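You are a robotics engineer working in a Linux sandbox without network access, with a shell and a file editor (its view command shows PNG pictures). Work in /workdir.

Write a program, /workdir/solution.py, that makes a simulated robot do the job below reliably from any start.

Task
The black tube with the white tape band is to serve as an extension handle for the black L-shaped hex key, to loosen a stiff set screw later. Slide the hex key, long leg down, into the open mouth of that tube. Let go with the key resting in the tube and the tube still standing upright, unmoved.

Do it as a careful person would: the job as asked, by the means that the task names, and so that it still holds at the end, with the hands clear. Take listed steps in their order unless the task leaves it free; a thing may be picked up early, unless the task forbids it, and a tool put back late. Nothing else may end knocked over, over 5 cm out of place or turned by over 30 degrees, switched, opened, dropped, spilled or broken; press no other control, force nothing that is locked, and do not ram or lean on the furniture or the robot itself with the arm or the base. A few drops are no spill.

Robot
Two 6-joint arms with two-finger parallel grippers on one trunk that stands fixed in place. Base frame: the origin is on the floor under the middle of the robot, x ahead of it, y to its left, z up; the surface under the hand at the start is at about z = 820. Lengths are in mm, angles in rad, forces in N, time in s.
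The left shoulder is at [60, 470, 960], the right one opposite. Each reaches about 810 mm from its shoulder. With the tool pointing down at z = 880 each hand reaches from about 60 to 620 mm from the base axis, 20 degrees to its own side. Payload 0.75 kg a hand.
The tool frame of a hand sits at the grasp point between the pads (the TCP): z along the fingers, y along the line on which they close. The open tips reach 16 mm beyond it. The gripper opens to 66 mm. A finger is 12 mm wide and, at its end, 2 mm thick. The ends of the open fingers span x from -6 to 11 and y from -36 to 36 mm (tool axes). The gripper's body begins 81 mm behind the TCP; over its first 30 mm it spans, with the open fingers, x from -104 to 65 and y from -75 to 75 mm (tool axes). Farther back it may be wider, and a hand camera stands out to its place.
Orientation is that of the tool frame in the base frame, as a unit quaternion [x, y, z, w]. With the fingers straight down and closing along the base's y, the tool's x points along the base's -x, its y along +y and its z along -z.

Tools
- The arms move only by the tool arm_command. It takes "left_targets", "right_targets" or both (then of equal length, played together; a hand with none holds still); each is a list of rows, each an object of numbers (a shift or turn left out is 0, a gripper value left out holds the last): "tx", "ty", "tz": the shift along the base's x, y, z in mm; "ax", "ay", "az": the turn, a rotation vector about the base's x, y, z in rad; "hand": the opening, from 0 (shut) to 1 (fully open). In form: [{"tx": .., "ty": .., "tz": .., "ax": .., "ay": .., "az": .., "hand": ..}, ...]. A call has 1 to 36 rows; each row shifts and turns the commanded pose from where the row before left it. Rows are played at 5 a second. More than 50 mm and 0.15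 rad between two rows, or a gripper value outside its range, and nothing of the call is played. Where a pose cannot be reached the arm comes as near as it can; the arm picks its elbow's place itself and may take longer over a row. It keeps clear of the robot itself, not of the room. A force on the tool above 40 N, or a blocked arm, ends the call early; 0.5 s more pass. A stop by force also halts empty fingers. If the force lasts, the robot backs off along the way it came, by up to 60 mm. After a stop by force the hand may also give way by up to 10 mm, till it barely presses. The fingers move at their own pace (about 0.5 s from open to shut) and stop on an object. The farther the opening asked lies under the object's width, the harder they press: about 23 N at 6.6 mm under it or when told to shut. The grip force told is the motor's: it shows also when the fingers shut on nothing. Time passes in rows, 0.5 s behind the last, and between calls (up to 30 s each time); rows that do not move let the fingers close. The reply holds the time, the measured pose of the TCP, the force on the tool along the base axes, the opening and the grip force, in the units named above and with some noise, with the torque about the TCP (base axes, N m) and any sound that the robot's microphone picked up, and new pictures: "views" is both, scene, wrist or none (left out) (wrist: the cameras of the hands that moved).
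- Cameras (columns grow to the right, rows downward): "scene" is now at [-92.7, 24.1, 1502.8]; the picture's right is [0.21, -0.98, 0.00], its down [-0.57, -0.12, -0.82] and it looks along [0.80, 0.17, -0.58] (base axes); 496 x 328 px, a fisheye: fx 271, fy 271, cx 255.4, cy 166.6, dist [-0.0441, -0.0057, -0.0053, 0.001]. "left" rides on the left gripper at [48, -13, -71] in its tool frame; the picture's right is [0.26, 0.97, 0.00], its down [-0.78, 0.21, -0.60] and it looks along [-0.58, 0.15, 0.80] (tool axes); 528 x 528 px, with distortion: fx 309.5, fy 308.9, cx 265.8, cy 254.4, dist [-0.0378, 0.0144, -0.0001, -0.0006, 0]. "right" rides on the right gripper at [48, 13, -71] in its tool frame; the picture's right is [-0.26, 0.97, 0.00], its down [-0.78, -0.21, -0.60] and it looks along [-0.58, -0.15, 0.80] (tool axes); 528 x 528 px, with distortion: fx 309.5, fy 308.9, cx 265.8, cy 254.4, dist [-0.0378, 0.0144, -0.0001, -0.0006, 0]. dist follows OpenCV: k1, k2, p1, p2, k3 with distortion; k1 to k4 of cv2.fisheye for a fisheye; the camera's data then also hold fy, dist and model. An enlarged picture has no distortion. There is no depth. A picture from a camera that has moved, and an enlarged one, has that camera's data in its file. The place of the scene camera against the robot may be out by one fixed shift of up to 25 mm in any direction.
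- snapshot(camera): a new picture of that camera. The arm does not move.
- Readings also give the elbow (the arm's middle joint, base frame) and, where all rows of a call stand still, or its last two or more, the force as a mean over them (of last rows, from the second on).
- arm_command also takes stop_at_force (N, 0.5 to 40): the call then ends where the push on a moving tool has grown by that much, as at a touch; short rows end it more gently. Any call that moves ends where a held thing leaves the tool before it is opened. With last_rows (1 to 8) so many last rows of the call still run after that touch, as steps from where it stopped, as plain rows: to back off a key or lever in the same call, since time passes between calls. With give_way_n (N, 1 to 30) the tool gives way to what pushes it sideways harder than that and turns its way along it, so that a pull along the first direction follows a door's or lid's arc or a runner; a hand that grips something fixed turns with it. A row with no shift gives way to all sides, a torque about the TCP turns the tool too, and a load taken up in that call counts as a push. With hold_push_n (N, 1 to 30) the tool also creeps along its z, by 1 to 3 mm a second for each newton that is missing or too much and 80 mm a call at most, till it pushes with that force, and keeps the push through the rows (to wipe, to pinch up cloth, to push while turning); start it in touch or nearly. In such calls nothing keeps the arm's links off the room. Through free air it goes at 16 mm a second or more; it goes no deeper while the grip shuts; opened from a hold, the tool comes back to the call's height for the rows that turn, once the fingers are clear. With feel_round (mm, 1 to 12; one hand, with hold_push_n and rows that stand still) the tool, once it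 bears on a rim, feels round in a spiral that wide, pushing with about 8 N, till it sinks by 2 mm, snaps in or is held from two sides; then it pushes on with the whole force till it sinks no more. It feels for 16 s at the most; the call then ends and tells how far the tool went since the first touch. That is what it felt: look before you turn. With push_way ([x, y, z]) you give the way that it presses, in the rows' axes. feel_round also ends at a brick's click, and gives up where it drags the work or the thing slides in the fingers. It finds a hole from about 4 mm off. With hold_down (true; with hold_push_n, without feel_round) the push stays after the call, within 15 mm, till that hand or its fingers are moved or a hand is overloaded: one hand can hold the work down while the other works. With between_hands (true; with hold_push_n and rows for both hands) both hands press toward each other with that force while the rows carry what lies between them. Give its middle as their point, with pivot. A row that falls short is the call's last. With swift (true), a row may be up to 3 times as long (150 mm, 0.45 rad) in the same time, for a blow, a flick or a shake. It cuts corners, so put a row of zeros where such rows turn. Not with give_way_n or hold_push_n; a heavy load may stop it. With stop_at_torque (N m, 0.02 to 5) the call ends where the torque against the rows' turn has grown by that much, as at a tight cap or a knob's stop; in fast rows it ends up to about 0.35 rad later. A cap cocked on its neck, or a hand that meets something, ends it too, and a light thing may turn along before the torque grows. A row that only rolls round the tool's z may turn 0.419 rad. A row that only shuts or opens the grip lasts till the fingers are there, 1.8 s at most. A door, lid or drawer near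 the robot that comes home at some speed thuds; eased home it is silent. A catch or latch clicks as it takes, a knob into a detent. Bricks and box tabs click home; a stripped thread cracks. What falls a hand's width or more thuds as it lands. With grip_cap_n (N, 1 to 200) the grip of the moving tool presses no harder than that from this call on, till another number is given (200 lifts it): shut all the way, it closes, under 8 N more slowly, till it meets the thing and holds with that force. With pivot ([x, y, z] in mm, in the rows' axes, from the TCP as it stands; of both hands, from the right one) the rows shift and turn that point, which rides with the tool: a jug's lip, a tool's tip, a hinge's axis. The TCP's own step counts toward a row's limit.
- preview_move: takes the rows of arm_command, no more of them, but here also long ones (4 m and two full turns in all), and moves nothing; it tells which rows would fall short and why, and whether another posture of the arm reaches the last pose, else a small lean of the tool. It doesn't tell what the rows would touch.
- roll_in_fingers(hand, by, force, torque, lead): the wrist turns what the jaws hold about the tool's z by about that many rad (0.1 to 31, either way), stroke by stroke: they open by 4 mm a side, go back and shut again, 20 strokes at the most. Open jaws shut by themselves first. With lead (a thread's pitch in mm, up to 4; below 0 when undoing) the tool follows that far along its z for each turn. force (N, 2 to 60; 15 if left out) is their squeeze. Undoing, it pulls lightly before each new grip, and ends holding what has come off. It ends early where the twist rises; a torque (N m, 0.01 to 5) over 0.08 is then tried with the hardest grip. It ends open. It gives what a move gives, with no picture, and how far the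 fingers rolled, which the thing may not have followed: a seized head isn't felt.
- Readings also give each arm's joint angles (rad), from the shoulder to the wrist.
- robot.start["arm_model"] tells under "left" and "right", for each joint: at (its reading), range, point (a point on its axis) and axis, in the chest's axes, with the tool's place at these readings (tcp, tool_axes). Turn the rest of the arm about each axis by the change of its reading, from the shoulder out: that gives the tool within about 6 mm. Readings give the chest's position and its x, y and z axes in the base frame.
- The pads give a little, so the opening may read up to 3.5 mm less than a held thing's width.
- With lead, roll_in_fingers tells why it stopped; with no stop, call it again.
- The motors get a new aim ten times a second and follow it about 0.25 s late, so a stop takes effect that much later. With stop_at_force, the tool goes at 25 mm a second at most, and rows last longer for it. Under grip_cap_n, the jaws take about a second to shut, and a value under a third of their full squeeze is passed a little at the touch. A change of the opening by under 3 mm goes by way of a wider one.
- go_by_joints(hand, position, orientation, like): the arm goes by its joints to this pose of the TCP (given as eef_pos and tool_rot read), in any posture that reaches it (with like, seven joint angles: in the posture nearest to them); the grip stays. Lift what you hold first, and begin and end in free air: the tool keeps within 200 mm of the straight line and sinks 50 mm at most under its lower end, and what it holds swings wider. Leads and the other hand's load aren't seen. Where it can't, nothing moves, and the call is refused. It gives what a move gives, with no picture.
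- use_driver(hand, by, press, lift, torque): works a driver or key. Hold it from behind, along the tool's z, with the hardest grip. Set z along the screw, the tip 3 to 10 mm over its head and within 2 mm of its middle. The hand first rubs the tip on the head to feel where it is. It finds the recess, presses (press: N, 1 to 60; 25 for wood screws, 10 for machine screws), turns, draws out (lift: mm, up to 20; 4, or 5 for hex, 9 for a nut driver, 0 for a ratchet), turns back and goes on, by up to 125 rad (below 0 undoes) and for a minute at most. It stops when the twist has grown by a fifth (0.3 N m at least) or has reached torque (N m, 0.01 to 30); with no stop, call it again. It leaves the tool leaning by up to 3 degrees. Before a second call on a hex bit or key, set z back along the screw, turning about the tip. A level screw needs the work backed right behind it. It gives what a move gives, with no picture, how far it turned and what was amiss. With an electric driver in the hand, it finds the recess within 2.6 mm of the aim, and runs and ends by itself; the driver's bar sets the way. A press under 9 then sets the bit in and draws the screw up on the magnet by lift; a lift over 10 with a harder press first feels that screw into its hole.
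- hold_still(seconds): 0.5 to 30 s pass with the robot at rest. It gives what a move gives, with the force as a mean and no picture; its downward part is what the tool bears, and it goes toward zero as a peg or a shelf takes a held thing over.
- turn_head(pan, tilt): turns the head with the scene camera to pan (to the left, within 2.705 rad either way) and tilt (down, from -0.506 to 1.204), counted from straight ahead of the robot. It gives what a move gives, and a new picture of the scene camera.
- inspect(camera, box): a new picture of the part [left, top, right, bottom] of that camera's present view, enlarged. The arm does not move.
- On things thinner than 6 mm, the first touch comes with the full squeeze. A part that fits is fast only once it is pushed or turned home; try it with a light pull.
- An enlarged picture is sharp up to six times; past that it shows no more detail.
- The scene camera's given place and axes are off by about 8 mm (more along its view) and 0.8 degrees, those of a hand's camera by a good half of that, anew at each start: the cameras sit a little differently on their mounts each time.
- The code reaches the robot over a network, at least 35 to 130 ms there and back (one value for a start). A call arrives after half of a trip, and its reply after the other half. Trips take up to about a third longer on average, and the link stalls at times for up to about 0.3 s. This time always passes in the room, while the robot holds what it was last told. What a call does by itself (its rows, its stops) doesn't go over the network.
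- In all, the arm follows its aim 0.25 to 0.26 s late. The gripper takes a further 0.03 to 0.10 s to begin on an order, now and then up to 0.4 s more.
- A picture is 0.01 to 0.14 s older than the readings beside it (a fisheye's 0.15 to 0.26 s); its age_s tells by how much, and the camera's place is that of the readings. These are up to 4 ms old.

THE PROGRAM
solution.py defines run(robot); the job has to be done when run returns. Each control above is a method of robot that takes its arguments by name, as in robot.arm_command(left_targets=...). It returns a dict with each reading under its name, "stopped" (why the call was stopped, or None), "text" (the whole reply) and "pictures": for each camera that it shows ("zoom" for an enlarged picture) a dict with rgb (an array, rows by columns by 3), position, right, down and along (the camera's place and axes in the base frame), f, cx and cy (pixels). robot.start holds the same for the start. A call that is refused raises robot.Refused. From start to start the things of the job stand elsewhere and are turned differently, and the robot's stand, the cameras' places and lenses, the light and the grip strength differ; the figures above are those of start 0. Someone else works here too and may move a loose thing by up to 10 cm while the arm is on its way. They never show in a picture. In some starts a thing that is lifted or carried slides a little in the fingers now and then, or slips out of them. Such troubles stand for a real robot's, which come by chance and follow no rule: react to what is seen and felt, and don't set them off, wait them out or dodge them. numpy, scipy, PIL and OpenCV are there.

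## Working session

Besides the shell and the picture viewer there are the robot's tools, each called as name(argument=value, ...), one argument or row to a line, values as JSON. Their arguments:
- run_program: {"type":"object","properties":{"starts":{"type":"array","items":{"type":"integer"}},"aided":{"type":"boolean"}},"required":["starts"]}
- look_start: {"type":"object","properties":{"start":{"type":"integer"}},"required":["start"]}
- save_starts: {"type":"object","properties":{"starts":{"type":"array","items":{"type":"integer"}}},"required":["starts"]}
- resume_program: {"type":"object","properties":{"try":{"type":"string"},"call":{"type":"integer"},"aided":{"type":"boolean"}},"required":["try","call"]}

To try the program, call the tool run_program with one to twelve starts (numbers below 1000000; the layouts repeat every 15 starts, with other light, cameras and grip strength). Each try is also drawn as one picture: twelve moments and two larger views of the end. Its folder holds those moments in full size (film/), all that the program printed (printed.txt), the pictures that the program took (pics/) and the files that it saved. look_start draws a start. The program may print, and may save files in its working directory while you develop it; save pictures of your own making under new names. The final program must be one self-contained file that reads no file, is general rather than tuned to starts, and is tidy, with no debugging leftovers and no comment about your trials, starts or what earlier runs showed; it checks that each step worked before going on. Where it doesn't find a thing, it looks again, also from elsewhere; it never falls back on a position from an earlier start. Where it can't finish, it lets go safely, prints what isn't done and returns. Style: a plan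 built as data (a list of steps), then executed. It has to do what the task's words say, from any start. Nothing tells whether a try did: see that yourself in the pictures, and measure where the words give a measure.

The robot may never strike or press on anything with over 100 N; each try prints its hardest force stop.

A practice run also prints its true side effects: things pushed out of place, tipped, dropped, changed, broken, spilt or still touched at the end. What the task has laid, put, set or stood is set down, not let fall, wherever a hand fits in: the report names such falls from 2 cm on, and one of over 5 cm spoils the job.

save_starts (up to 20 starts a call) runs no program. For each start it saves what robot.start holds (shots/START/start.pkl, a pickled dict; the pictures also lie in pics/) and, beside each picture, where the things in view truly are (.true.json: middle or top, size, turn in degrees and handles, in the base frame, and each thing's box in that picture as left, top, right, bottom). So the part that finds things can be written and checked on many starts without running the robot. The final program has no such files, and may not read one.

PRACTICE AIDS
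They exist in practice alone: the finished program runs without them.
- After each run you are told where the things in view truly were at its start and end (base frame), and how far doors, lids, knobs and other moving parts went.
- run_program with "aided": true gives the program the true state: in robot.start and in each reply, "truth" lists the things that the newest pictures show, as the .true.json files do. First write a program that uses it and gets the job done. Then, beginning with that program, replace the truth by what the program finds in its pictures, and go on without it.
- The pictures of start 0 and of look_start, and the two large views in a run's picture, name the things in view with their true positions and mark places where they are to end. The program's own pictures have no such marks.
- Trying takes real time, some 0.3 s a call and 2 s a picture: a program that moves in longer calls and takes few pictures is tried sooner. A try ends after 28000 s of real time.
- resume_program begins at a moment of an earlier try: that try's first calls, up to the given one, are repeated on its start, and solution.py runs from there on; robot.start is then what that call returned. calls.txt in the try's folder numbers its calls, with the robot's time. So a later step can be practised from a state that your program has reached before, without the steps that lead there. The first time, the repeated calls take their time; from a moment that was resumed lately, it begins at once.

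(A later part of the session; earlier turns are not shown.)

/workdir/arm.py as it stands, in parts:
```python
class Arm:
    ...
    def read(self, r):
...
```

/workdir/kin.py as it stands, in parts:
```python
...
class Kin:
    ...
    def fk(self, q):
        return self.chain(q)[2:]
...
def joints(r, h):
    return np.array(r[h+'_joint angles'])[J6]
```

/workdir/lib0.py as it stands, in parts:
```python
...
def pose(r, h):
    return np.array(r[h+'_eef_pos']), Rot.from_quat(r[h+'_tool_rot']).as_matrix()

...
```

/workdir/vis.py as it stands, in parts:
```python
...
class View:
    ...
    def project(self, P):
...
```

```bash
cd /workdir && ls -la && ls runs && wc -l *.py
```

```text
total 116
drwxr-xr-x  7 agent agent  4096 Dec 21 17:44 .
drwxr-xr-x 22 root  root   4096 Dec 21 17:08 ..
-rw-r--r--  1 agent agent  3493 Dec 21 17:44 arm.py
-rw-r--r--  1 agent agent   603 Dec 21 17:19 cam.py
-rw-r--r--  1 agent agent  1537 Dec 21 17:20 e1.py
-rw-r--r--  1 agent agent  1010 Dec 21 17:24 e2.py
-rw-r--r--  1 agent agent  1687 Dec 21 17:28 e3.py
-rw-r--r--  1 agent agent  2697 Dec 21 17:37 e4.py
-rw-r--r--  1 agent agent  1364 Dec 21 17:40 e5.py
-rw-r--r--  1 agent agent  2802 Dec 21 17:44 e6.py
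-rw-r--r--  1 agent agent  2520 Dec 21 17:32 fing.py
-rw-r--r--  1 agent agent  2296 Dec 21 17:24 kin.py
-rw-r--r--  1 agent agent  1685 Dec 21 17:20 lib0.py
-rw-r--r--  1 agent agent   791 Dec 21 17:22 mont.py
drwxr-xr-x  2 agent agent  4096 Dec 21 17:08 pics
drwxr-xr-x 13 agent agent  4096 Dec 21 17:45 runs
drwxr-xr-x 22 agent agent  4096 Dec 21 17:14 shots
-rw-r--r--  1 agent agent 21537 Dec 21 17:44 solution.py
drwxr-xr-x  3 agent agent  4096 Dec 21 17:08 start0
-rw-r--r--  1 agent agent   909 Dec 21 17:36 t.py
drwxr-xr-x  2 agent agent  4096 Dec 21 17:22 tmp
-rw-r--r--  1 agent agent  7347 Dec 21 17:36 vis.py
-rw-r--r--  1 agent agent  3914 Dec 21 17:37 vis2.py
002_start0
003_start6
004_start9
005_start0
006_start0
007_start0
007_start1
007_start10
007_start2
007_start3
007_start4
   74 arm.py
   15 cam.py
   22 e1.py
   25 e2.py
   33 e3.py
   45 e4.py
   23 e5.py
   53 e6.py
   49 fing.py
   55 kin.py
   42 lib0.py
   15 mont.py
  454 solution.py
   13 t.py
  154 vis.py
   76 vis2.py
 1148 total
```

```bash
cd /workdir && cat lib0.py kin.py vis.py vis2.py
```

```text
import pickle, time
import numpy as np, cv2
from scipy.spatial.transform import Rotation as Rot
np.set_printoptions(precision=2, suppress=True, linewidth=200)

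def pose(r, h):
    return np.array(r[h+'_eef_pos']), Rot.from_quat(r[h+'_tool_rot']).as_matrix()

def rows_between(p0, R0, p1, R1, step=30., astep=0.12, hand=None):
    d = p1-p0
    w = Rot.from_matrix(R1@R0.T).as_rotvec()
    n = int(max(1, np.ceil(np.linalg.norm(d)/step), np.ceil(np.linalg.norm(w)/astep)))
    row = dict(zip(['tx','ty','tz','ax','ay','az'], map(float, np.r_[d, w]/n)))
    if hand is not None: row['hand'] = hand
    return [dict(row) for _ in range(n)]

def down(yaw):
    return Rot.from_euler('z', yaw).as_matrix() @ np.diag([-1., 1, -1])

LOG = []
def keep(name, r):
    LOG.append((name, {k: v for k, v in r.items()}))
    return r
def dump():
    pickle.dump(LOG, open('log.pkl', 'wb'))
def show(tag, r, h):
    p, R = pose(r, h)
    print(tag, 't', r['time_s'], p, Rot.from_matrix(R@down(0).T).as_rotvec(degrees=True), 'F', r[h+'_force'], 'w', r[h+'_width'], r[h+'_grasp_force'], r['stopped'], r[h+'_joint angles'])
def project(p, P):
    P=np.atleast_2d(P)-p['position']
    R=np.array([p['right'],p['down'],p['along']])
    c=P@R.T
    x,y=c[:,0]/c[:,2],c[:,1]/c[:,2]
    d=p.get('dist')
    if d is not None and p.get('model')=='fisheye':
        r=np.hypot(x,y); th=np.arctan(r)
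        td=th*(1+d[0]*th**2+d[1]*th**4+d[2]*th**6+d[3]*th**8)
        x,y=x*td/r,y*td/r
    elif d is not None:
        r2=x*x+y*y; k=1+d[0]*r2+d[1]*r2*r2+d[4]*r2**3
        x,y=x*k+2*d[2]*x*y+d[3]*(r2+2*x*x), y*k+d[2]*(r2+2*y*y)+2*d[3]*x*y
    return np.stack([p['f']*x+p['cx'],p.get('fy',p['f'])*y+p['cy']],1)
def rz(a):
    c, s = np.cos(a), np.sin(a)
    return np.array([[c, -s, 0], [s, c, 0], [0, 0, 1.]])
def ry(a):
    c, s = np.cos(a), np.sin(a)
    return np.array([[c, 0, s], [0, 1., 0], [-s, 0, c]])
def rx(a):
    c, s = np.cos(a), np.sin(a)
    return np.array([[1., 0, 0], [0, c, -s], [0, s, c]])
def wrap(a):
    return (a+np.pi) % (2*np.pi)-np.pi
J6 = [0, 1, 3, 4, 5, 6]
class Kin:
    def __init__(self, start, hand):
        m = start['arm_model'][hand]
        pt, at = np.array(m['point']), np.array(m['at'])
        self.s = float(np.sign(m['axis'][0][2]))
        self.base = pt[1]+np.array(start['chest position']).round()
        up = pt[3]-pt[1]
        self.l1 = np.linalg.norm(up)
        self.a1 = np.arctan2(np.hypot(up[0], up[1])*np.sign(up@rz(self.s*at[0])[:, 0]), up[2])-at[1]
        self.l2 = np.linalg.norm(pt[5]-pt[3])
        self.l3 = np.linalg.norm(np.array(m['tcp'])-pt[5])
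        self.lim = np.array(m['range'])[J6]
    def chain(self, q):
        A = rz(self.s*q[0])
        elbow = self.base+A@ry(q[1]+self.a1)[:, 2]*self.l1
        B = A@ry(q[1]+q[2])
        wrist = elbow+B[:, 2]*self.l2
        R = B@rz(self.s*q[3])@ry(q[4])@rz(self.s*q[5])
        return elbow, wrist, wrist+R[:, 2]*self.l3, R
    def fk(self, q):
        return self.chain(q)[2:]
    def ik(self, p, R, flip=False):
        w = p-R[:, 2]*self.l3-self.base
        r, d = np.hypot(w[0], w[1]), np.linalg.norm(w)
        c = (d*d-self.l1**2-self.l2**2)/(2*self.l1*self.l2)
        if abs(c) > 1: return None
        bend = np.arccos(c)
        q1 = np.arctan2(w[1], w[0])
        q2 = np.arctan2(r, w[2])-np.arctan2(self.l2*np.sin(bend), self.l1+self.l2*c)-self.a1
        q3 = bend+self.a1
        M = (rz(q1)@ry(q2+q3)).T@R
        q4, q5, q6 = np.arctan2(M[1, 2], M[0, 2]), np.arccos(np.clip(M[2, 2], -1, 1)), np.arctan2(M[2, 1], -M[2, 0])
        if flip: q4, q5, q6 = wrap(q4+np.pi), -q5, wrap(q6+np.pi)
        return np.array([self.s*q1, q2, q3, self.s*q4, q5, self.s*q6])
    def jac(self, q):
        p, R = self.fk(q)
        J = np.zeros((6, 6))
        for j in range(6):
            p2, R2 = self.fk(q+1e-5*np.eye(6)[j])
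            J[:, j] = np.r_[p2-p, Rot.from_matrix(R2@R.T).as_rotvec()]/1e-5
        return J
def joints(r, h):
    return np.array(r[h+'_joint angles'])[J6]
from scipy.ndimage import map_coordinates, gaussian_filter1d
from scipy.optimize import least_squares

def unit(v):
    v = np.asarray(v, float)
    return v/np.linalg.norm(v, axis=-1, keepdims=True)

def turn(w):
    return cv2.Rodrigues(np.asarray(w, float))[0]

class View:
    def __init__(self, pic):
        self.pos = np.array(pic['position'], float)
        u, _, vt = np.linalg.svd(np.array([pic['right'], pic['down'], pic['along']]).T)
        self.R = u@vt
        self.f = np.array([pic['f'], pic.get('fy', pic['f'])])
        self.c = np.array([pic['cx'], pic['cy']])
        self.dist = pic.get('dist')
        self.fisheye = pic.get('model') == 'fisheye'
        self.rgb = pic['rgb']
        self.grey = cv2.GaussianBlur(self.rgb.astype(np.float32).mean(2), (0, 0), 0.7)
    def placed(self, pos, R):
        import copy
        v = copy.copy(self); v.pos, v.R = pos, R
        return v
    def project(self, P):
        c = (np.asarray(P, float)-self.pos)@self.R
        xy = c[..., :2]/np.maximum(c[..., 2:], 1.)
        d = self.dist
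        if d is not None:
            r2 = (xy**2).sum(-1, keepdims=True)+1e-12
            if self.fisheye:
                t = np.arctan(np.sqrt(r2))
                xy = xy*t*(1+d[0]*t**2+d[1]*t**4+d[2]*t**6+d[3]*t**8)/np.sqrt(r2)
            else:
                xy = xy*(1+d[0]*r2+d[1]*r2**2+d[4]*r2**3+2*d[2]*xy[..., 1:]+2*d[3]*xy[..., :1])+r2*np.array([d[3], d[2]])
        return xy*self.f+self.c
    def sample(self, uv, image=None):
        image = self.grey if image is None else image
        return map_coordinates(image, [uv[..., 1], uv[..., 0]], order=1, cval=np.nan)

def edge_offsets(view, uv, normal, reach):
    """Where, along each normal, the picture steps from dark to light, and how strongly."""
    s = np.arange(-reach-2, reach+2.01, 0.5)
    g = view.sample(uv[:, None]+s[None, :, None]*normal[:, None])
    step = np.nan_to_num(2*gaussian_filter1d(g, 1.2, axis=1, order=1, truncate=3))
    a, b, c, s = step[:, 3:-5], step[:, 4:-4], step[:, 5:-3], s[4:-4]
    peak = b*((b >= a) & (b >= c))
    i = np.arange(len(uv)), np.argmax(peak*(1-0.4*(s/reach)**2), 1)
    bend = np.minimum(a[i]-2*b[i]+c[i], -1e-6)
    return s[i[1]]+0.25*((a[i]-c[i])/bend).clip(-1, 1), peak[i]

def fit_outline(outline, x, sigma, reaches, min_step=4., x_prior=None):
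    """outline(x) -> list of (view, uv, normal, used)."""
    x = np.array(x, float)
    x0 = x.copy() if x_prior is None else np.array(x_prior, float)
    sigma = np.asarray(sigma, float)
    for reach in reaches:
        parts = outline(x)
        found = [edge_offsets(v, uv, n, reach) for v, uv, n, _ in parts]
        normal = np.vstack([p[2] for p in parts])
        used = np.concatenate([p[3] for p in parts])
        off, step = (np.concatenate(c) for c in zip(*found))
        points = lambda y: np.vstack([p[1] for p in outline(y)])
        uv = np.vstack([p[1] for p in parts])
        good = used & (step > min_step)
        J = np.stack([((points(x+1e-2*sigma*e)-uv)*normal).sum(1)/1e-2 for e in np.eye(len(x))], 1)
        d = np.zeros(len(x))
        for k in range(8):
            res = off-J@d
            scale = max(0.5, reach/(2+k))
            w = good/(1+(res/scale)**2)**2/scale**2*0.5
            d = np.linalg.solve(J.T@(J*w[:, None])+np.eye(len(x)), J.T@(w*off)-(x-x0)/sigma)
        x = x+d*sigma
        res = off-J@d
    hit = good & (np.abs(res) < 1.0)
    cov = np.linalg.inv(J.T@(J*w[:, None])+np.eye(len(x)))*np.outer(sigma, sigma)
    return x, dict(hit=hit, used=used, res=res, good=good, uv=uv+normal*off[:, None], cov=cov, share=hit.sum()/max(1, used.sum()))

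def line_outline(view, a, b, inside, n):
    t = np.linspace(0, 1, n)[:, None]
    P = a+t*(b-a)
    uv = view.project(P)
    d = unit(view.project(P+0.01*(b-a))-uv)
    nrm = d[:, ::-1]*[1, -1]
    nrm *= -np.sign(((view.project(P+inside)-uv)*nrm).sum(1, keepdims=True))
    return uv, nrm

def draw(view, parts, info=None, k=2):
    im = cv2.resize((255*(view.rgb[..., ::-1]/255)**.7).astype('uint8'), None, fx=k, fy=k, interpolation=cv2.INTER_CUBIC)
    i = 0
    for v, uv, n, used in parts:
        for j, p in enumerate(uv):
            if v.rgb is view.rgb and np.isfinite(p).all() and np.abs(p).max() < 5000:
                col = (255, 128, 0) if not used[j] else (0, 255, 0) if info is None or info['hit'][i+j] else (0, 0, 255)
                cv2.circle(im, tuple(((p*k+(k-1)/2)*16).astype(int)), 24, col, -1, cv2.LINE_AA, 4)
        i += len(uv)
    return im

HEX = 5/np.sqrt(3)*np.stack([np.cos(np.arange(6)*np.pi/3), np.sin(np.arange(6)*np.pi/3)], 1)
KEY_DIMS = [92.1, 33.0, 8.0, 0.97]

def key_outline(view, corner, R, dims=None):
    """Key frame: x along the long leg to its tip, y along the short leg."""
    long, short, bend, k = KEY_DIMS if dims is None else dims
    a = np.radians([15, 30, 45, 60, 75])
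    xs, ys = np.linspace(long-3, bend, 26), np.linspace(bend, short-3, 10)
    mid = np.vstack([np.c_[xs, 0*xs], bend*(1-np.c_[np.sin(a), np.cos(a)]), np.c_[0*ys, ys], [[long, 0], [0, short]]])
    a = np.r_[0*xs, a, 0*ys+np.pi/2, 0, np.pi/2]
    side, along = np.c_[np.sin(a), np.cos(a), 0*a], np.c_[-np.cos(a), np.sin(a), 0*a]
    along[-2] *= -1
    mid = np.c_[mid, 0*a]
    ring = mid[:, None]+k*(HEX[:, :1]*side[:, None]+HEX[:, 1:]*[0, 0, 1])
    uv = view.project(corner+ring@R.T)
    centre = view.project(corner+mid@R.T)
    t = unit(view.project(corner+(mid+along)@R.T)-centre)
    pts, nrm, used = [], [], []
    for sign in (1, -1):
        n = sign*t[:-2, ::-1]*[1, -1]
        pts.append(uv[np.arange(len(n)), np.argmax((uv[:-2]*n[:, None]).sum(2), 1)])
        nrm.append(n)
        used.append(np.ones(len(n), bool))
    for i in (-2, -1):
        nxt = np.roll(uv[i], 1, 0)
        m = (uv[i]+nxt)/2
        n = unit((nxt-uv[i])[:, ::-1]*[1, -1]+1e-9)
        n *= np.sign(((m-centre[i])*n).sum(1, keepdims=True))
        pts.append(m); nrm.append(n); used.append(n@t[i] > 0.7)
    return view, np.vstack(pts), np.vstack(nrm), np.concatenate(used)

TUBE_DIMS = [17.5, 16.6, 16.75, 14.1, 91., 110.3, 16.8]
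def tube_outline(view, foot, R=np.eye(3), dims=None):
    r_foot, r_low, r_high, r_neck, band0, band1, r_band = TUBE_DIMS if dims is None else dims
    eye = (view.pos-foot)@R
    D, facing = np.hypot(eye[0], eye[1]), np.arctan2(eye[1], eye[0])
    def place(z, r, a):
        z, r, a = np.broadcast_arrays(z, r, a)
        return view.project(foot+np.stack([r*np.cos(facing+a), r*np.sin(facing+a), z], -1)@R.T)
    def normals(uv, ahead, dark):
        n = unit((ahead-uv)[:, ::-1]*[1, -1])
        return n*-np.sign(((dark-uv)*n).sum(1, keepdims=True))
    z = np.r_[np.linspace(12, band0-5, 16), np.linspace(138, 150, 6)]
    r = np.where(z < 130, r_low+(r_high-r_low)*(z-12)/70, r_neck)
    pts, nrm = [], []
    for sign in (1, -1):
        a = sign*np.arccos(np.clip(r/D, 0, 1))
        uv = place(z, r, a)
        pts.append(uv); nrm.append(normals(uv, place(z+1, r, a), place(z, 0*r, a)))
    a = np.radians(np.linspace(-65, 65, 12))
    for z, r, aa, dark in [(152., r_neck, np.pi+a*1.2, -3), (0.5, r_foot, a, 3), (band0, r_band, a, -3), (band1, r_band, a, 3)]:
        uv = place(z, r, aa)
        pts.append(uv); nrm.append(normals(uv, place(z, r, aa+0.02), place(z+dark, r, aa)))
    uv = np.vstack(pts)
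    return view, uv, np.vstack(nrm), np.ones(len(uv), bool)
BENCH = 820.
def finger_outline(view, width):
    """view in the tool frame"""
    out = []
    p1, p2 = np.array([8., 0, 16.5]), np.array([-2.1, 0.05, 16.75])
    c, a0 = p2+[-7.9, 1.5, -30], p1+[0, 1.46, 0]
    a1 = a0+[5.14, 5.29, -20]
    for s in (-1, 1):
        m = np.array([1, s, 1])
        for a, b, t0, t1, inside in [(p1, p2, .1, .9, [0, 1, -1]), (p2, c, .05, .8, [1, .3, 0]), (a0, a1, .1, 1., [-1, 0, 0])]:
            ends = [(a+t*(b-a)+[0, width/2, 0])*m for t in (t0, t1)]
            uv, n = line_outline(view, *ends, m*inside, 14)
            out.append((view, uv, n, np.ones(14, bool)))
    return out

def contrast(view, uv, normal, gap=3.):
    g = np.log(view.sample(np.stack([uv+gap*normal, uv-gap*normal]))+10)
    return np.nan_to_num(g[0]-g[1]).clip(-.3, .6).mean(-1)

def fit_mount(view, width):
    cam = lambda x: view.placed(view.pos+x[:3], turn(x[3:])@view.R)
    parts = finger_outline(view, width)
    uv, n = np.vstack([p[1] for p in parts]), np.vstack([p[2] for p in parts])
    J = np.stack([np.vstack([p[1] for p in finger_outline(cam(e), width)])-uv for e in np.eye(6)[:3]])
    g = np.mgrid[-12:12.1:1.5, -12:12.1:1.5, -12:12.1:1.5].reshape(3, -1).T
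    best = g[np.argmax(contrast(view, uv+np.tensordot(g, J, 1), n))]
    f = lambda x: finger_outline(cam(x), width)
    x, info = fit_outline(f, np.r_[best, 0, 0, 0], [4, 4, 4, .005, .005, .005], [8, 4, 2, 2], x_prior=np.zeros(6))
    return x, info, f(x)

def find_key(view, centre, half, height=BENCH+2.5, cell=1.5):
    n = int(half/cell)
    g = np.arange(-n, n+1)*cell
    X, Y = np.meshgrid(g, g)
    flat = view.sample(view.project(np.stack([X+centre[0], Y+centre[1], 0*X+height], -1)))
    flat = np.log(np.nan_to_num(flat, nan=40.)+10).astype(np.float32)
    k = int(round(7/cell))
    bright = np.percentile(flat, 80)
    def shift(a, dx, dy):
        return np.roll(a, (-int(round(dy/cell)), -int(round(dx/cell))), (0, 1))
    def run(a, length, axis):
        m = int(length/cell) | 1
        return cv2.blur(a, (m, 1) if axis else (1, m))
    best = (-1,)
    for deg in range(0, 180, 3):
        M = cv2.getRotationMatrix2D((n, n), deg, 1)
        im = cv2.warpAffine(flat, M, flat.shape)
        sides = [np.minimum(np.roll(im, k, ax), np.roll(im, -k, ax)) for ax in (0, 1)]
        ridge = [((s-im)/0.6).clip(0, 1)*((s-bright+0.5)/0.2).clip(0, 1) for s in sides]
        long, short = run(ridge[0], 80, 1), run(ridge[1], 22, 0)
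        past_x, past_y = run(ridge[0], 8, 1), run(ridge[1], 8, 0)
        for sx in (1, -1):
            leg = 0.7*shift(long, 50*sx, 0)-0.15*(shift(past_x, 103*sx, 0)+shift(past_x, -11*sx, 0))
            for sy in (1, -1):
                score = leg+0.3*shift(short, 0, 20*sy)-0.1*(shift(past_y, 0, 43*sy)+shift(past_y, 0, -11*sy))
                _, top, _, at = cv2.minMaxLoc(score)
                if top > best[0]:
                    A = rz(np.radians(deg))
                    best = (top, np.r_[centre[:2], height]+A@[g[at[0]], g[at[1]], 0], A@np.diag([sx, sy, sx*sy]))
    return best

def find_tube(view, centre, half, cell=3.):
    g = np.arange(-half, half+1, cell)
    foot = np.stack(np.meshgrid(g+centre[0], g+centre[1], [BENCH]), -1).reshape(-1, 3)
    near = unit((view.pos-foot)*[1, 1, 0])
    side = near[:, [1, 0, 2]]*[-1, 1, 0]
    def shade(heights, spots):
        P = [foot+[0, 0, z]+a*near+b*side for z in heights for a, b in spots]
        return np.log(np.nan_to_num(view.sample(view.project(np.stack(P))), nan=100.)+10)
    face = [(16, 0), (13, 10), (13, -10)]
    band = shade([97, 104], face).mean(0)
    dark = np.vstack([shade([15, 35, 55, 70, 82], face), shade([120, 135, 146], [(14, 0)])])
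    beside = np.vstack([shade([10, 40, 70], [(0, 25), (0, -25)]), shade([-16], [(17, 0)])])
    score = ((band-dark)/0.7).clip(-1, 1).mean(0)*0.6+((beside-dark.mean(0))/0.7).clip(-1, 1).mean(0)*0.4
    i = np.argmax(score)
    return score[i], foot[i]
```

```bash
cd /workdir && cat arm.py e6.py mont.py
```

```text
class Arm:
    def __init__(self, robot, hand):
        self.robot, self.hand = robot, hand
        self.kin = Kin(robot.start, hand)
        self.read(robot.start)
        self.cmd = pose(robot.start, hand)
        self.bias = np.zeros(6)
        self.play = np.array([4, 16, 9, 5, 8, 4])*1e-3
        v = self.tool_view(robot.start['pictures'][hand], False)
        self.mount, info, _ = fit_mount(v, self.width)
        print(hand, 'mount', self.mount, info['share'])
    def read(self, r):
        self.r = r
        self.p, self.R = pose(r, self.hand)
        self.q = joints(r, self.hand)
        for _ in range(2):
            p, R = self.kin.fk(self.q)
            J = self.kin.jac(self.q)*np.array([3, 3, 3, 500, 500, 500])[:, None]
            e = np.r_[3*(self.p-p), 500*Rot.from_matrix(self.R@R.T).as_rotvec()]
            self.q = self.q+np.linalg.solve(J.T@J+np.eye(6)*500**2, J.T@e+500**2*(joints(r, self.hand)-self.q))
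        self.width = r[self.hand+'_width']
        return r
    def tool_view(self, pic, mounted=True):
        v = View(pic)
        v = v.placed((v.pos-self.p)@self.R, self.R.T@v.R)
        if not mounted:
            self.nominal = v.pos, v.R
            return v
        return v.placed(self.nominal[0]+self.mount[:3], turn(self.mount[3:])@self.nominal[1])
    def world_view(self, pic):
        v = self.tool_view(pic)
        return v.placed(self.p+self.R@v.pos, self.R@v.R)
    def send(self, poses, hand=None, step=45., **kw):
        rows = []
        for p, R in poses:
            rows += rows_between(*self.cmd, p, R, step=step, astep=0.14, hand=hand)
            self.cmd = p, R
        for i in range(0, len(rows), 36):
            last = i+36 >= len(rows)
            r = self.read(self.robot.arm_command(**{self.hand+'_targets': rows[i:i+36]}, **(kw if last else {})))
            if r['stopped']: print('STOPPED', r['stopped']); break
        return r
    def near(self, p, R):
        sols = [self.kin.ik(p, R, f) for f in (False, True)]
        return min(sols, key=lambda q: np.abs(q-self.q).sum())
    def glide(self, p, R, step=10., **kw):
        n = int(np.ceil(max(np.linalg.norm(p-self.p)/step, Rot.from_matrix(R@self.R.T).magnitude()/0.1, 1)))
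        w = Rot.from_matrix(R@self.R.T).as_rotvec()
        path = [self.q]+[self.near(self.p+(p-self.p)*t, turn(w*t)@self.R) for t in np.arange(1, n+1)/n]
        q0 = self.q
        cmds = []
        for a, b in zip(path, path[1:]):
            way = np.where(np.abs(b-a)*n > 1e-3, np.sign(b-a), 0)
            if not cmds: cmds.append(a+self.bias+self.play*way)
            cmds.append(b+self.bias+self.play*way)
        r = self.send([self.kin.fk(q) for q in cmds], **kw)
        err = path[-1]-self.q
        moved = (np.abs(self.q-q0) > 2e-3) | (way*err > 0)
        self.bias += np.where((way != 0) & moved, err, 0)
        return r
    def settle(self, p, R, tol=0.8, tries=4, **kw):
        errs = []
        for _ in range(tries):
            self.glide(p, R, **kw)
            errs.append(round(np.linalg.norm(p-self.p), 1))
            if errs[-1] < tol: break
        print('  settle', errs, self.p-p, self.bias*1000)
    def grip(self, width, **kw):
        return self.send([self.cmd]*2, hand=width/66, **kw)
    def jump(self, q):
        p, R = self.kin.fk(q)
        r = self.robot.go_by_joints(hand=self.hand, position=p.tolist(), orientation=Rot.from_matrix(R).as_quat().tolist(), like=np.insert(q, 2, 0).tolist())
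        self.cmd = p, R
        return self.read(r)
def truth(r, name):
    return [t for t in r.get('truth', []) if t['name'] == name]
def run(robot):
    r = robot.start
    L, Rr = Arm(robot, 'left'), Arm(robot, 'right')
    Rr.send([(np.array([250, -380, 1060.]), down(0))])
    r = robot.turn_head(pan=0.25, tilt=0.8)
    def grasp_pose(corner, Rk, up):
        R = np.c_[-Rk[:, 1], Rk[:, 0]*np.sign(-Rk[2, 2]), Rk[:, 2]*np.sign(-Rk[2, 2])]
        return corner+Rk[:, 1]*29-R@[3, 0, 14+up], R
    for i in range(2):
        k = truth(r, 'hex key')[0]
        Rk = rz(np.radians(k['yaw']))@np.diag([-1., 1, -1])
        corner = np.array(k['centre'])+[0, 0, .5]+rz(np.radians(k['yaw']))@[44.6, -15.1, 0]
        L.jump(L.kin.ik(*grasp_pose(corner, Rk, 200-140*i)))
        r = L.grip(36)
        print('key', k, truth(r, 'white-taped tube'))
    for up in (60, 30, 8):
        L.settle(*grasp_pose(corner, Rk, up), tries=2)
        v = L.world_view(keep('look', robot.snapshot(camera='left'))['pictures']['left'])
        if up == 60:
            sc, corner, Rk = find_key(v, corner+Rk[:, 0]*30, 130); print(sc)
        f = lambda x: [key_outline(v, corner+x[:3], turn(x[3:])@Rk)]
        x, info = fit_outline(f, np.zeros(6), [8, 8, 8, .05, .05, .05], [12, 6, 3, 2, 2])
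        corner, Rk = corner+x[:3], turn(x[3:])@Rk
        print(up, 'corner', corner, 'normal', Rk[:, 2]*57.3, 'yaw', np.degrees(np.arctan2(-Rk[1, 0], -Rk[0, 0])), info['share'], truth(L.r, 'hex key')[0]['centre'])
        if up == 30: L.grip(20)
    for up in (2, 0, -1.5, -3, -4.5):
        p, R = grasp_pose(corner, Rk, up)
        b = L.bias.copy(); L.glide(p, R); L.bias = b
        print(up, L.p-p, L.r['left_force'])
    r = L.grip(0); show('shut', r, 'left')
    def note(tag):
        k = truth(L.r, 'hex key')
        keep(tag, L.r)
        if k: print(tag, L.r['time_s'], L.width, L.r['stopped'], (np.array(k[0]['centre'])-L.p)@L.R, [l for l in L.r['text'].split('\n') if not l.startswith(('left', 'right_', 'chest', 'head', 'time'))])
    note('shut')
    L.glide(L.p+[0, 0, 40], L.R, views='wrist'); note('lift')
    L.glide(L.p+[0, 0, 220], L.R, views='wrist'); note('lift')
    rng = np.random.default_rng(0)
    for i in range(44):
        while True:
            p = rng.uniform([280, -150, 1100], [520, 250, 1160])
            az = np.arctan2(p[1]-470, p[0]-60)
            R = down(rng.uniform(-3, 3))@turn(rng.normal(0, .25, 3)) if i < 20 else rz(az+rng.normal(0, .3))@ry(np.pi/2+rng.normal(0, .1))@rz(-np.pi/2+rng.normal(0, .2))
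            q = L.kin.ik(p, R, i >= 20)
            if q is not None and (np.abs(q[3]) < 1.2) and (q > L.kin.lim[:, 0]+.1).all() and (q < L.kin.lim[:, 1]-.1).all(): break
        try:
            L.jump(q); note('pose')
        except robot.Refused as e:
            print('refused', e)
        if L.width < 2: break
    dump()
import sys,cv2,numpy as np,os
def mont(files,out,cols=4,size=500,gamma=1.0):
    ims=[]
    for f in files:
        im=cv2.imread(f) if isinstance(f,str) else f
        s=size/max(im.shape[:2])
        im=cv2.resize(im,None,fx=s,fy=s,interpolation=cv2.INTER_AREA if s<1 else cv2.INTER_CUBIC)
        im=(255*(im/255.)**gamma).astype('uint8')
        c=np.zeros((size,size,3),'uint8'); c[:im.shape[0],:im.shape[1]]=im[:size,:size]
        if isinstance(f,str): cv2.putText(c,os.path.basename(f),(5,20),0,.6,(0,0,255),2)
        ims.append(c)
    while len(ims)%cols: ims.append(ims[0]*0)
    cv2.imwrite(out,np.vstack([np.hstack(ims[i:i+cols]) for i in range(0,len(ims),cols)]))
if __name__=='__main__':
    mont(sys.argv[4:],'tmp/m.png',int(sys.argv[1]),int(sys.argv[2]),float(sys.argv[3]))
```

```bash
cd /workdir && python mont.py 2 620 0.8 start0/pics/000_scene.png start0/pics/000_left.png; ls runs/007_start2 runs/007_start2/pics | head -60; cat runs/007_start2/calls.txt | head -70 | cut -c1-160
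```

```text
runs/007_start2:
calls.txt
film
film.png
log.pkl
pics
printed.txt
solution.py

runs/007_start2/pics:
000_left.json
000_left.png
000_right.json
000_right.png
000_scene.json
000_scene.png
002_scene.json
002_scene.png
010_left.json
010_left.png
014_left.json
014_left.png
017_left.json
017_left.png
025_left.json
025_left.png
026_left.json
026_left.png
1 2.5 s arm_command
2 3.9 s turn_head
3 6.5 s go_by_joints
4 7.7 s arm_command
5 8.9 s go_by_joints
6 9.9 s arm_command
7 10.9 s arm_command
8 12.0 s arm_command
9 12.1 s snapshot
10 13.6 s arm_command
11 14.6 s arm_command
12 14.7 s snapshot
13 15.9 s arm_command
14 17.3 s arm_command
15 17.4 s snapshot
16 18.4 s arm_command
17 19.4 s arm_command
18 20.4 s arm_command
19 21.4 s arm_command
20 22.4 s arm_command
21 23.6 s arm_command
22 25.1 s arm_command
23 30.4 s arm_command
24 33.7 s go_by_joints
25 37.6 s go_by_joints
26 39.9 s go_by_joints
27 41.9 s go_by_joints
28 43.3 s go_by_joints
29 45.5 s go_by_joints
30 46.7 s go_by_joints
31 49.6 s go_by_joints
32 52.0 s go_by_joints
33 54.6 s go_by_joints
34 56.8 s go_by_joints
35 59.7 s go_by_joints
36 63.1 s go_by_joints
37 66.6 s go_by_joints
38 67.7 s go_by_joints
39 69.2 s go_by_joints
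```

View /workdir/tmp/m.png

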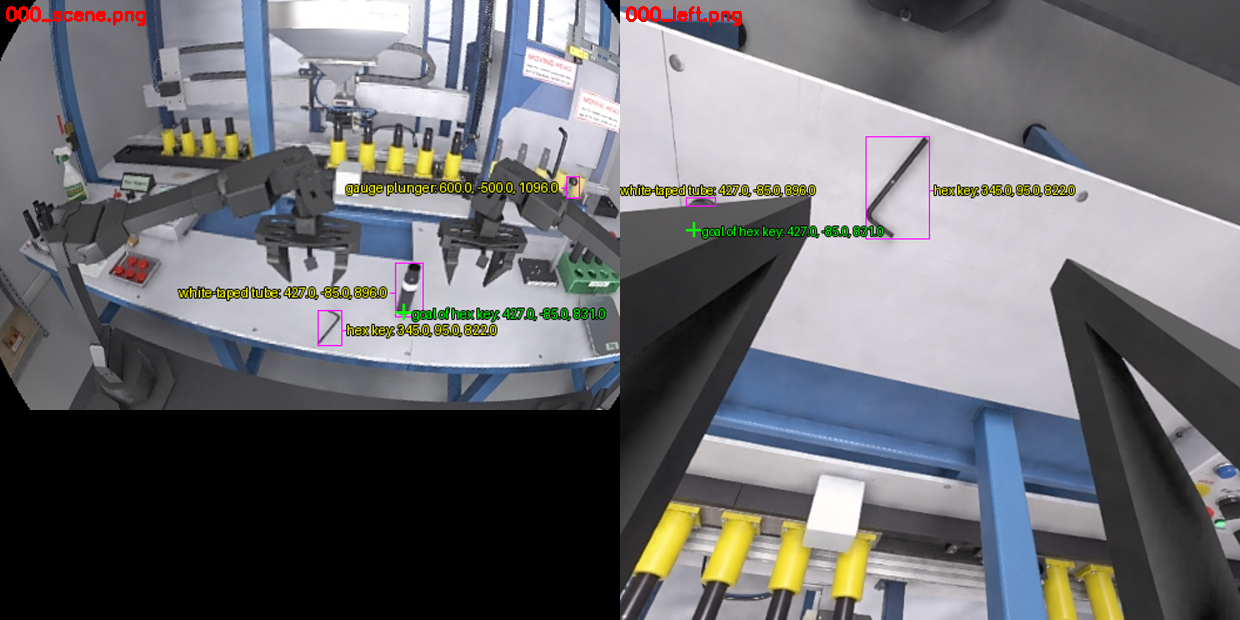

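```bash
cd /workdir && cat > a1.py <<'EOF'
for f in ['lib0.py','kin.py','vis.py','vis2.py']: exec(open(f).read())
for s in (2,3,4,10):
    log = pickle.load(open(f'runs/007_start{s}/log.pkl','rb'))
    st = pickle.load(open(f'shots/{s}/start.pkl','rb'))
    K = Kin(st,'left')
    D=[]
    for tag,r in log:
        k=[t for t in r.get('truth',[]) if t['name']=='hex key']
        if tag in('pose','lift') and k: D.append((joints(r,'left'),np.array(k[0]['centre']),k[0], pose(r,'left')))
    print(s,len(D),D[3][2])
    def res(x, mode):
        out=[]
        for q,c,_,(p0,R0) in D:
            pa,Ra=K.fk(q)
            p,R=K.fk(q+x[3:9]*(mode>0))
            out.append(p+(p0-pa)+R@x[:3]-c)
        return np.r_[np.ravel(out), x[3:9]/0.05]
    for mode in (0,1):
        o=least_squares(res,np.zeros(9),args=(mode,))
        print(mode,o.x[:3],np.degrees(o.x[3:]),'rms',np.sqrt(np.mean(o.fun[:-6].reshape(-1,3)**2,0)))
EOF
python a1.py
```

```text
2 18 {'name': 'hex key', 'centre': [407.0, 120.0, 1092.0], 'size': [95.0, 36.0, 5.0], 'yaw': 95.0, 'tilt': 15, 'foot_top_z': [1081.0, 1104.0], 'handles': [[422.0, 112.0, 1090.0]]}
0 [19.47 44.17 14.4 ] [0. 0. 0. 0. 0. 0.] rms [1.8  3.41 4.31]
1 [19.72 43.37 14.08] [ 1.24  0.05  0.1  -2.69 -0.83 -0.  ] rms [0.6  0.62 0.58]
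3 18 {'name': 'hex key', 'centre': [404.0, 122.0, 1098.0], 'size': [95.0, 36.0, 5.0], 'yaw': 95.0, 'tilt': 18, 'foot_top_z': [1084.0, 1113.0], 'handles': [[419.0, 113.0, 1096.0]]}
0 [18.8  43.94 12.34] [0. 0. 0. 0. 0. 0.] rms [0.85 1.28 0.55]
1 [18.74 43.84 13.18] [ 0.17 -0.01 -0.16  0.03  0.06 -0.  ] rms [0.37 0.45 0.46]
4 18 {'name': 'hex key', 'centre': [403.0, 120.0, 1092.0], 'size': [95.0, 36.0, 5.0], 'yaw': 93.0, 'tilt': 17, 'foot_top_z': [1079.0, 1105.0], 'handles': [[419.0, 111.0, 1090.0]]}
0 [16.64 44.49 14.69] [0. 0. 0. 0. 0. 0.] rms [1.25 3.58 4.22]
1 [16.88 44.1  12.89] [ 1.33  0.3  -0.03 -2.7  -0.42  0.  ] rms [0.75 0.78 0.93]
10 18 {'name': 'hex key', 'centre': [401.0, 123.0, 1094.0], 'size': [95.0, 36.0, 5.0], 'yaw': 91.0, 'tilt': 18, 'foot_top_z': [1082.0, 1106.0], 'handles': [[416.0, 113.0, 1090.0]]}
0 [13.34 40.99 30.03] [0. 0. 0. 0. 0. 0.] rms [ 4.22  4.39 12.09]
1 [13.66 41.18 28.81] [ 0.38  1.29 -1.69 -1.3   1.84 -0.  ] rms [ 4.1   4.41 11.77]
```

```bash
cd /workdir && cat > a2.py <<'EOF'
for f in ['lib0.py','kin.py','vis.py','vis2.py']: exec(open(f).read())
import json,glob
ims=[]
for s in (0,4,9,8):
    st = pickle.load(open(f'shots/{s}/start.pkl','rb'))
    v=View(st['pictures']['scene'])
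    xs=np.arange(900,100,-2.); ys=np.arange(650,-650,-2.)
    Y,X=np.meshgrid(ys,xs)
    uv=v.project(np.stack([X,Y,0*X+820],-1)).astype('float32')
    im=cv2.remap(np.ascontiguousarray(v.rgb[...,::-1]),uv[...,0],uv[...,1],cv2.INTER_CUBIC)
    for x in range(200,900,100): cv2.line(im,(0,(900-x)//2),(650,(900-x)//2),(0,200,0),1); cv2.putText(im,str(x),(0,(900-x)//2),0,.4,(0,0,255))
    for y in range(-600,700,200): cv2.line(im,((650-y)//2,0),((650-y)//2,400),(0,200,0),1); cv2.putText(im,str(y),((650-y)//2,395),0,.4,(0,0,255))
    ims.append(im)
cv2.imwrite('tmp/m.png',np.vstack([np.hstack(ims[:2]),np.hstack(ims[2:])]))
for s in range(15):
    st = pickle.load(open(f'shots/{s}/start.pkl','rb'))
    t=[]
    for f in glob.glob(f'shots/{s}/pics/*scene.true.json'):
        t=json.load(open(f))
    t=t if isinstance(t,list) else t.get('things',t)
    print(s,[(a['name'][:9],a.get('centre')) for a in t],st['left_eef_pos'],st['right_eef_pos'])
EOF
python a2.py
```

```text
0 [('hex key', [345.0, 95.0, 822.0]), ('short tub', None), ('white-tap', [427.0, -85.0, 896.0]), ('gauge plu', [600.0, -500.0, 1096.0])] [268.8, 109.5, 1080.1] [314.2, -163.7, 1072.7]
1 [('hex key', [396.0, 77.0, 822.0]), ('short tub', None), ('white-tap', [285.0, -98.0, 896.0])] [264.5, 119.8, 1088.8] [330.8, -125.8, 1016.4]
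2 [('hex key', [343.0, 117.0, 822.0]), ('short tub', None), ('white-tap', [376.0, -3.0, 896.0])] [300.1, 188.4, 1092.5] [276.1, -87.6, 1052.1]
3 [('hex key', [370.0, 273.0, 822.0]), ('short tub', None), ('white-tap', [409.0, -141.0, 896.0])] [314.9, 163.0, 1083.8] [286.2, -44.1, 1067.4]
4 [('hex key', [381.0, 233.0, 822.0]), ('short tub', None), ('white-tap', [539.0, -46.0, 896.0]), ('red cap', [361.0, 629.0, 830.0])] [383.6, 257.5, 1063.8] [339.9, -98.8, 1016.2]
5 [('hex key', [447.0, 214.0, 822.0]), ('short tub', None), ('white-tap', [418.0, 129.0, 896.0]), ('red cap', [361.0, 679.0, 830.0]), ('reset but', [576.0, 682.0, 883.0]), ('red cap', [408.0, 705.0, 830.0]), ('red cap', [361.0, 725.0, 830.0]), ('cap tray', [385.0, 725.0, 829.0]), ('emergency', [657.0, 690.0, 905.0])] [397.2, 373.9, 1079.2] [289.0, 21.3, 1014.3]
6 [('hex key', [294.0, 21.0, 822.0]), ('short tub', None), ('white-tap', [465.0, -178.0, 896.0]), ('gauge plu', [550.0, -500.0, 1096.0])] [341.3, 93.3, 1016.0] [358.9, -215.3, 1068.8]
7 [('hex key', [370.0, 143.0, 822.0]), ('short tub', None), ('white-tap', [479.0, 132.0, 896.0])] [338.0, 246.6, 1071.3] [289.5, -4.1, 1015.4]
8 [('hex key', [514.0, 182.0, 822.0]), ('short tub', None), ('white-tap', [322.0, -21.0, 896.0])] [348.6, 232.0, 1063.9] [283.2, -63.3, 1057.6]
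9 [('hex key', [546.0, 147.0, 822.0]), ('short tub', None), ('white-tap', [433.0, 5.0, 896.0])] [298.2, 191.6, 1115.6] [271.7, -101.8, 1065.5]
10 [('hex key', [404.0, 237.0, 822.0]), ('short tub', None), ('white-tap', [436.0, -158.0, 896.0])] [323.7, 143.0, 1017.0] [338.7, -104.0, 1047.5]
11 [('hex key', [318.0, 104.0, 822.0]), ('short tub', None), ('white-tap', [506.0, -20.0, 896.0])] [322.9, 146.4, 1017.1] [282.2, -65.6, 1049.6]
12 [('hex key', [468.0, 58.0, 822.0]), ('short tub', None), ('white-tap', [420.0, -191.0, 896.0]), ('gauge plu', [550.0, -550.0, 1096.0]), ('red cap', [561.0, -692.0, 987.0]), ('outfeed g', [702.0, -603.0, 1151.0])] [345.7, 74.8, 1015.4] [395.6, -284.1, 1063.8]
13 [('hex key', [478.0, 53.0, 822.0]), ('short tub', None), ('white-tap', [397.0, 33.0, 896.0])] [307.0, 177.2, 1081.9] [343.3, -85.6, 1015.7]
14 [('hex key', [283.0, 220.0, 822.0]), ('short tub', None), ('white-tap', [312.0, 61.0, 896.0]), ('red cap', [311.0, 679.0, 830.0]), ('red cap', [358.0, 705.0, 830.0])] [353.4, 319.8, 1063.1] [289.9, -10.7, 1073.6]
```

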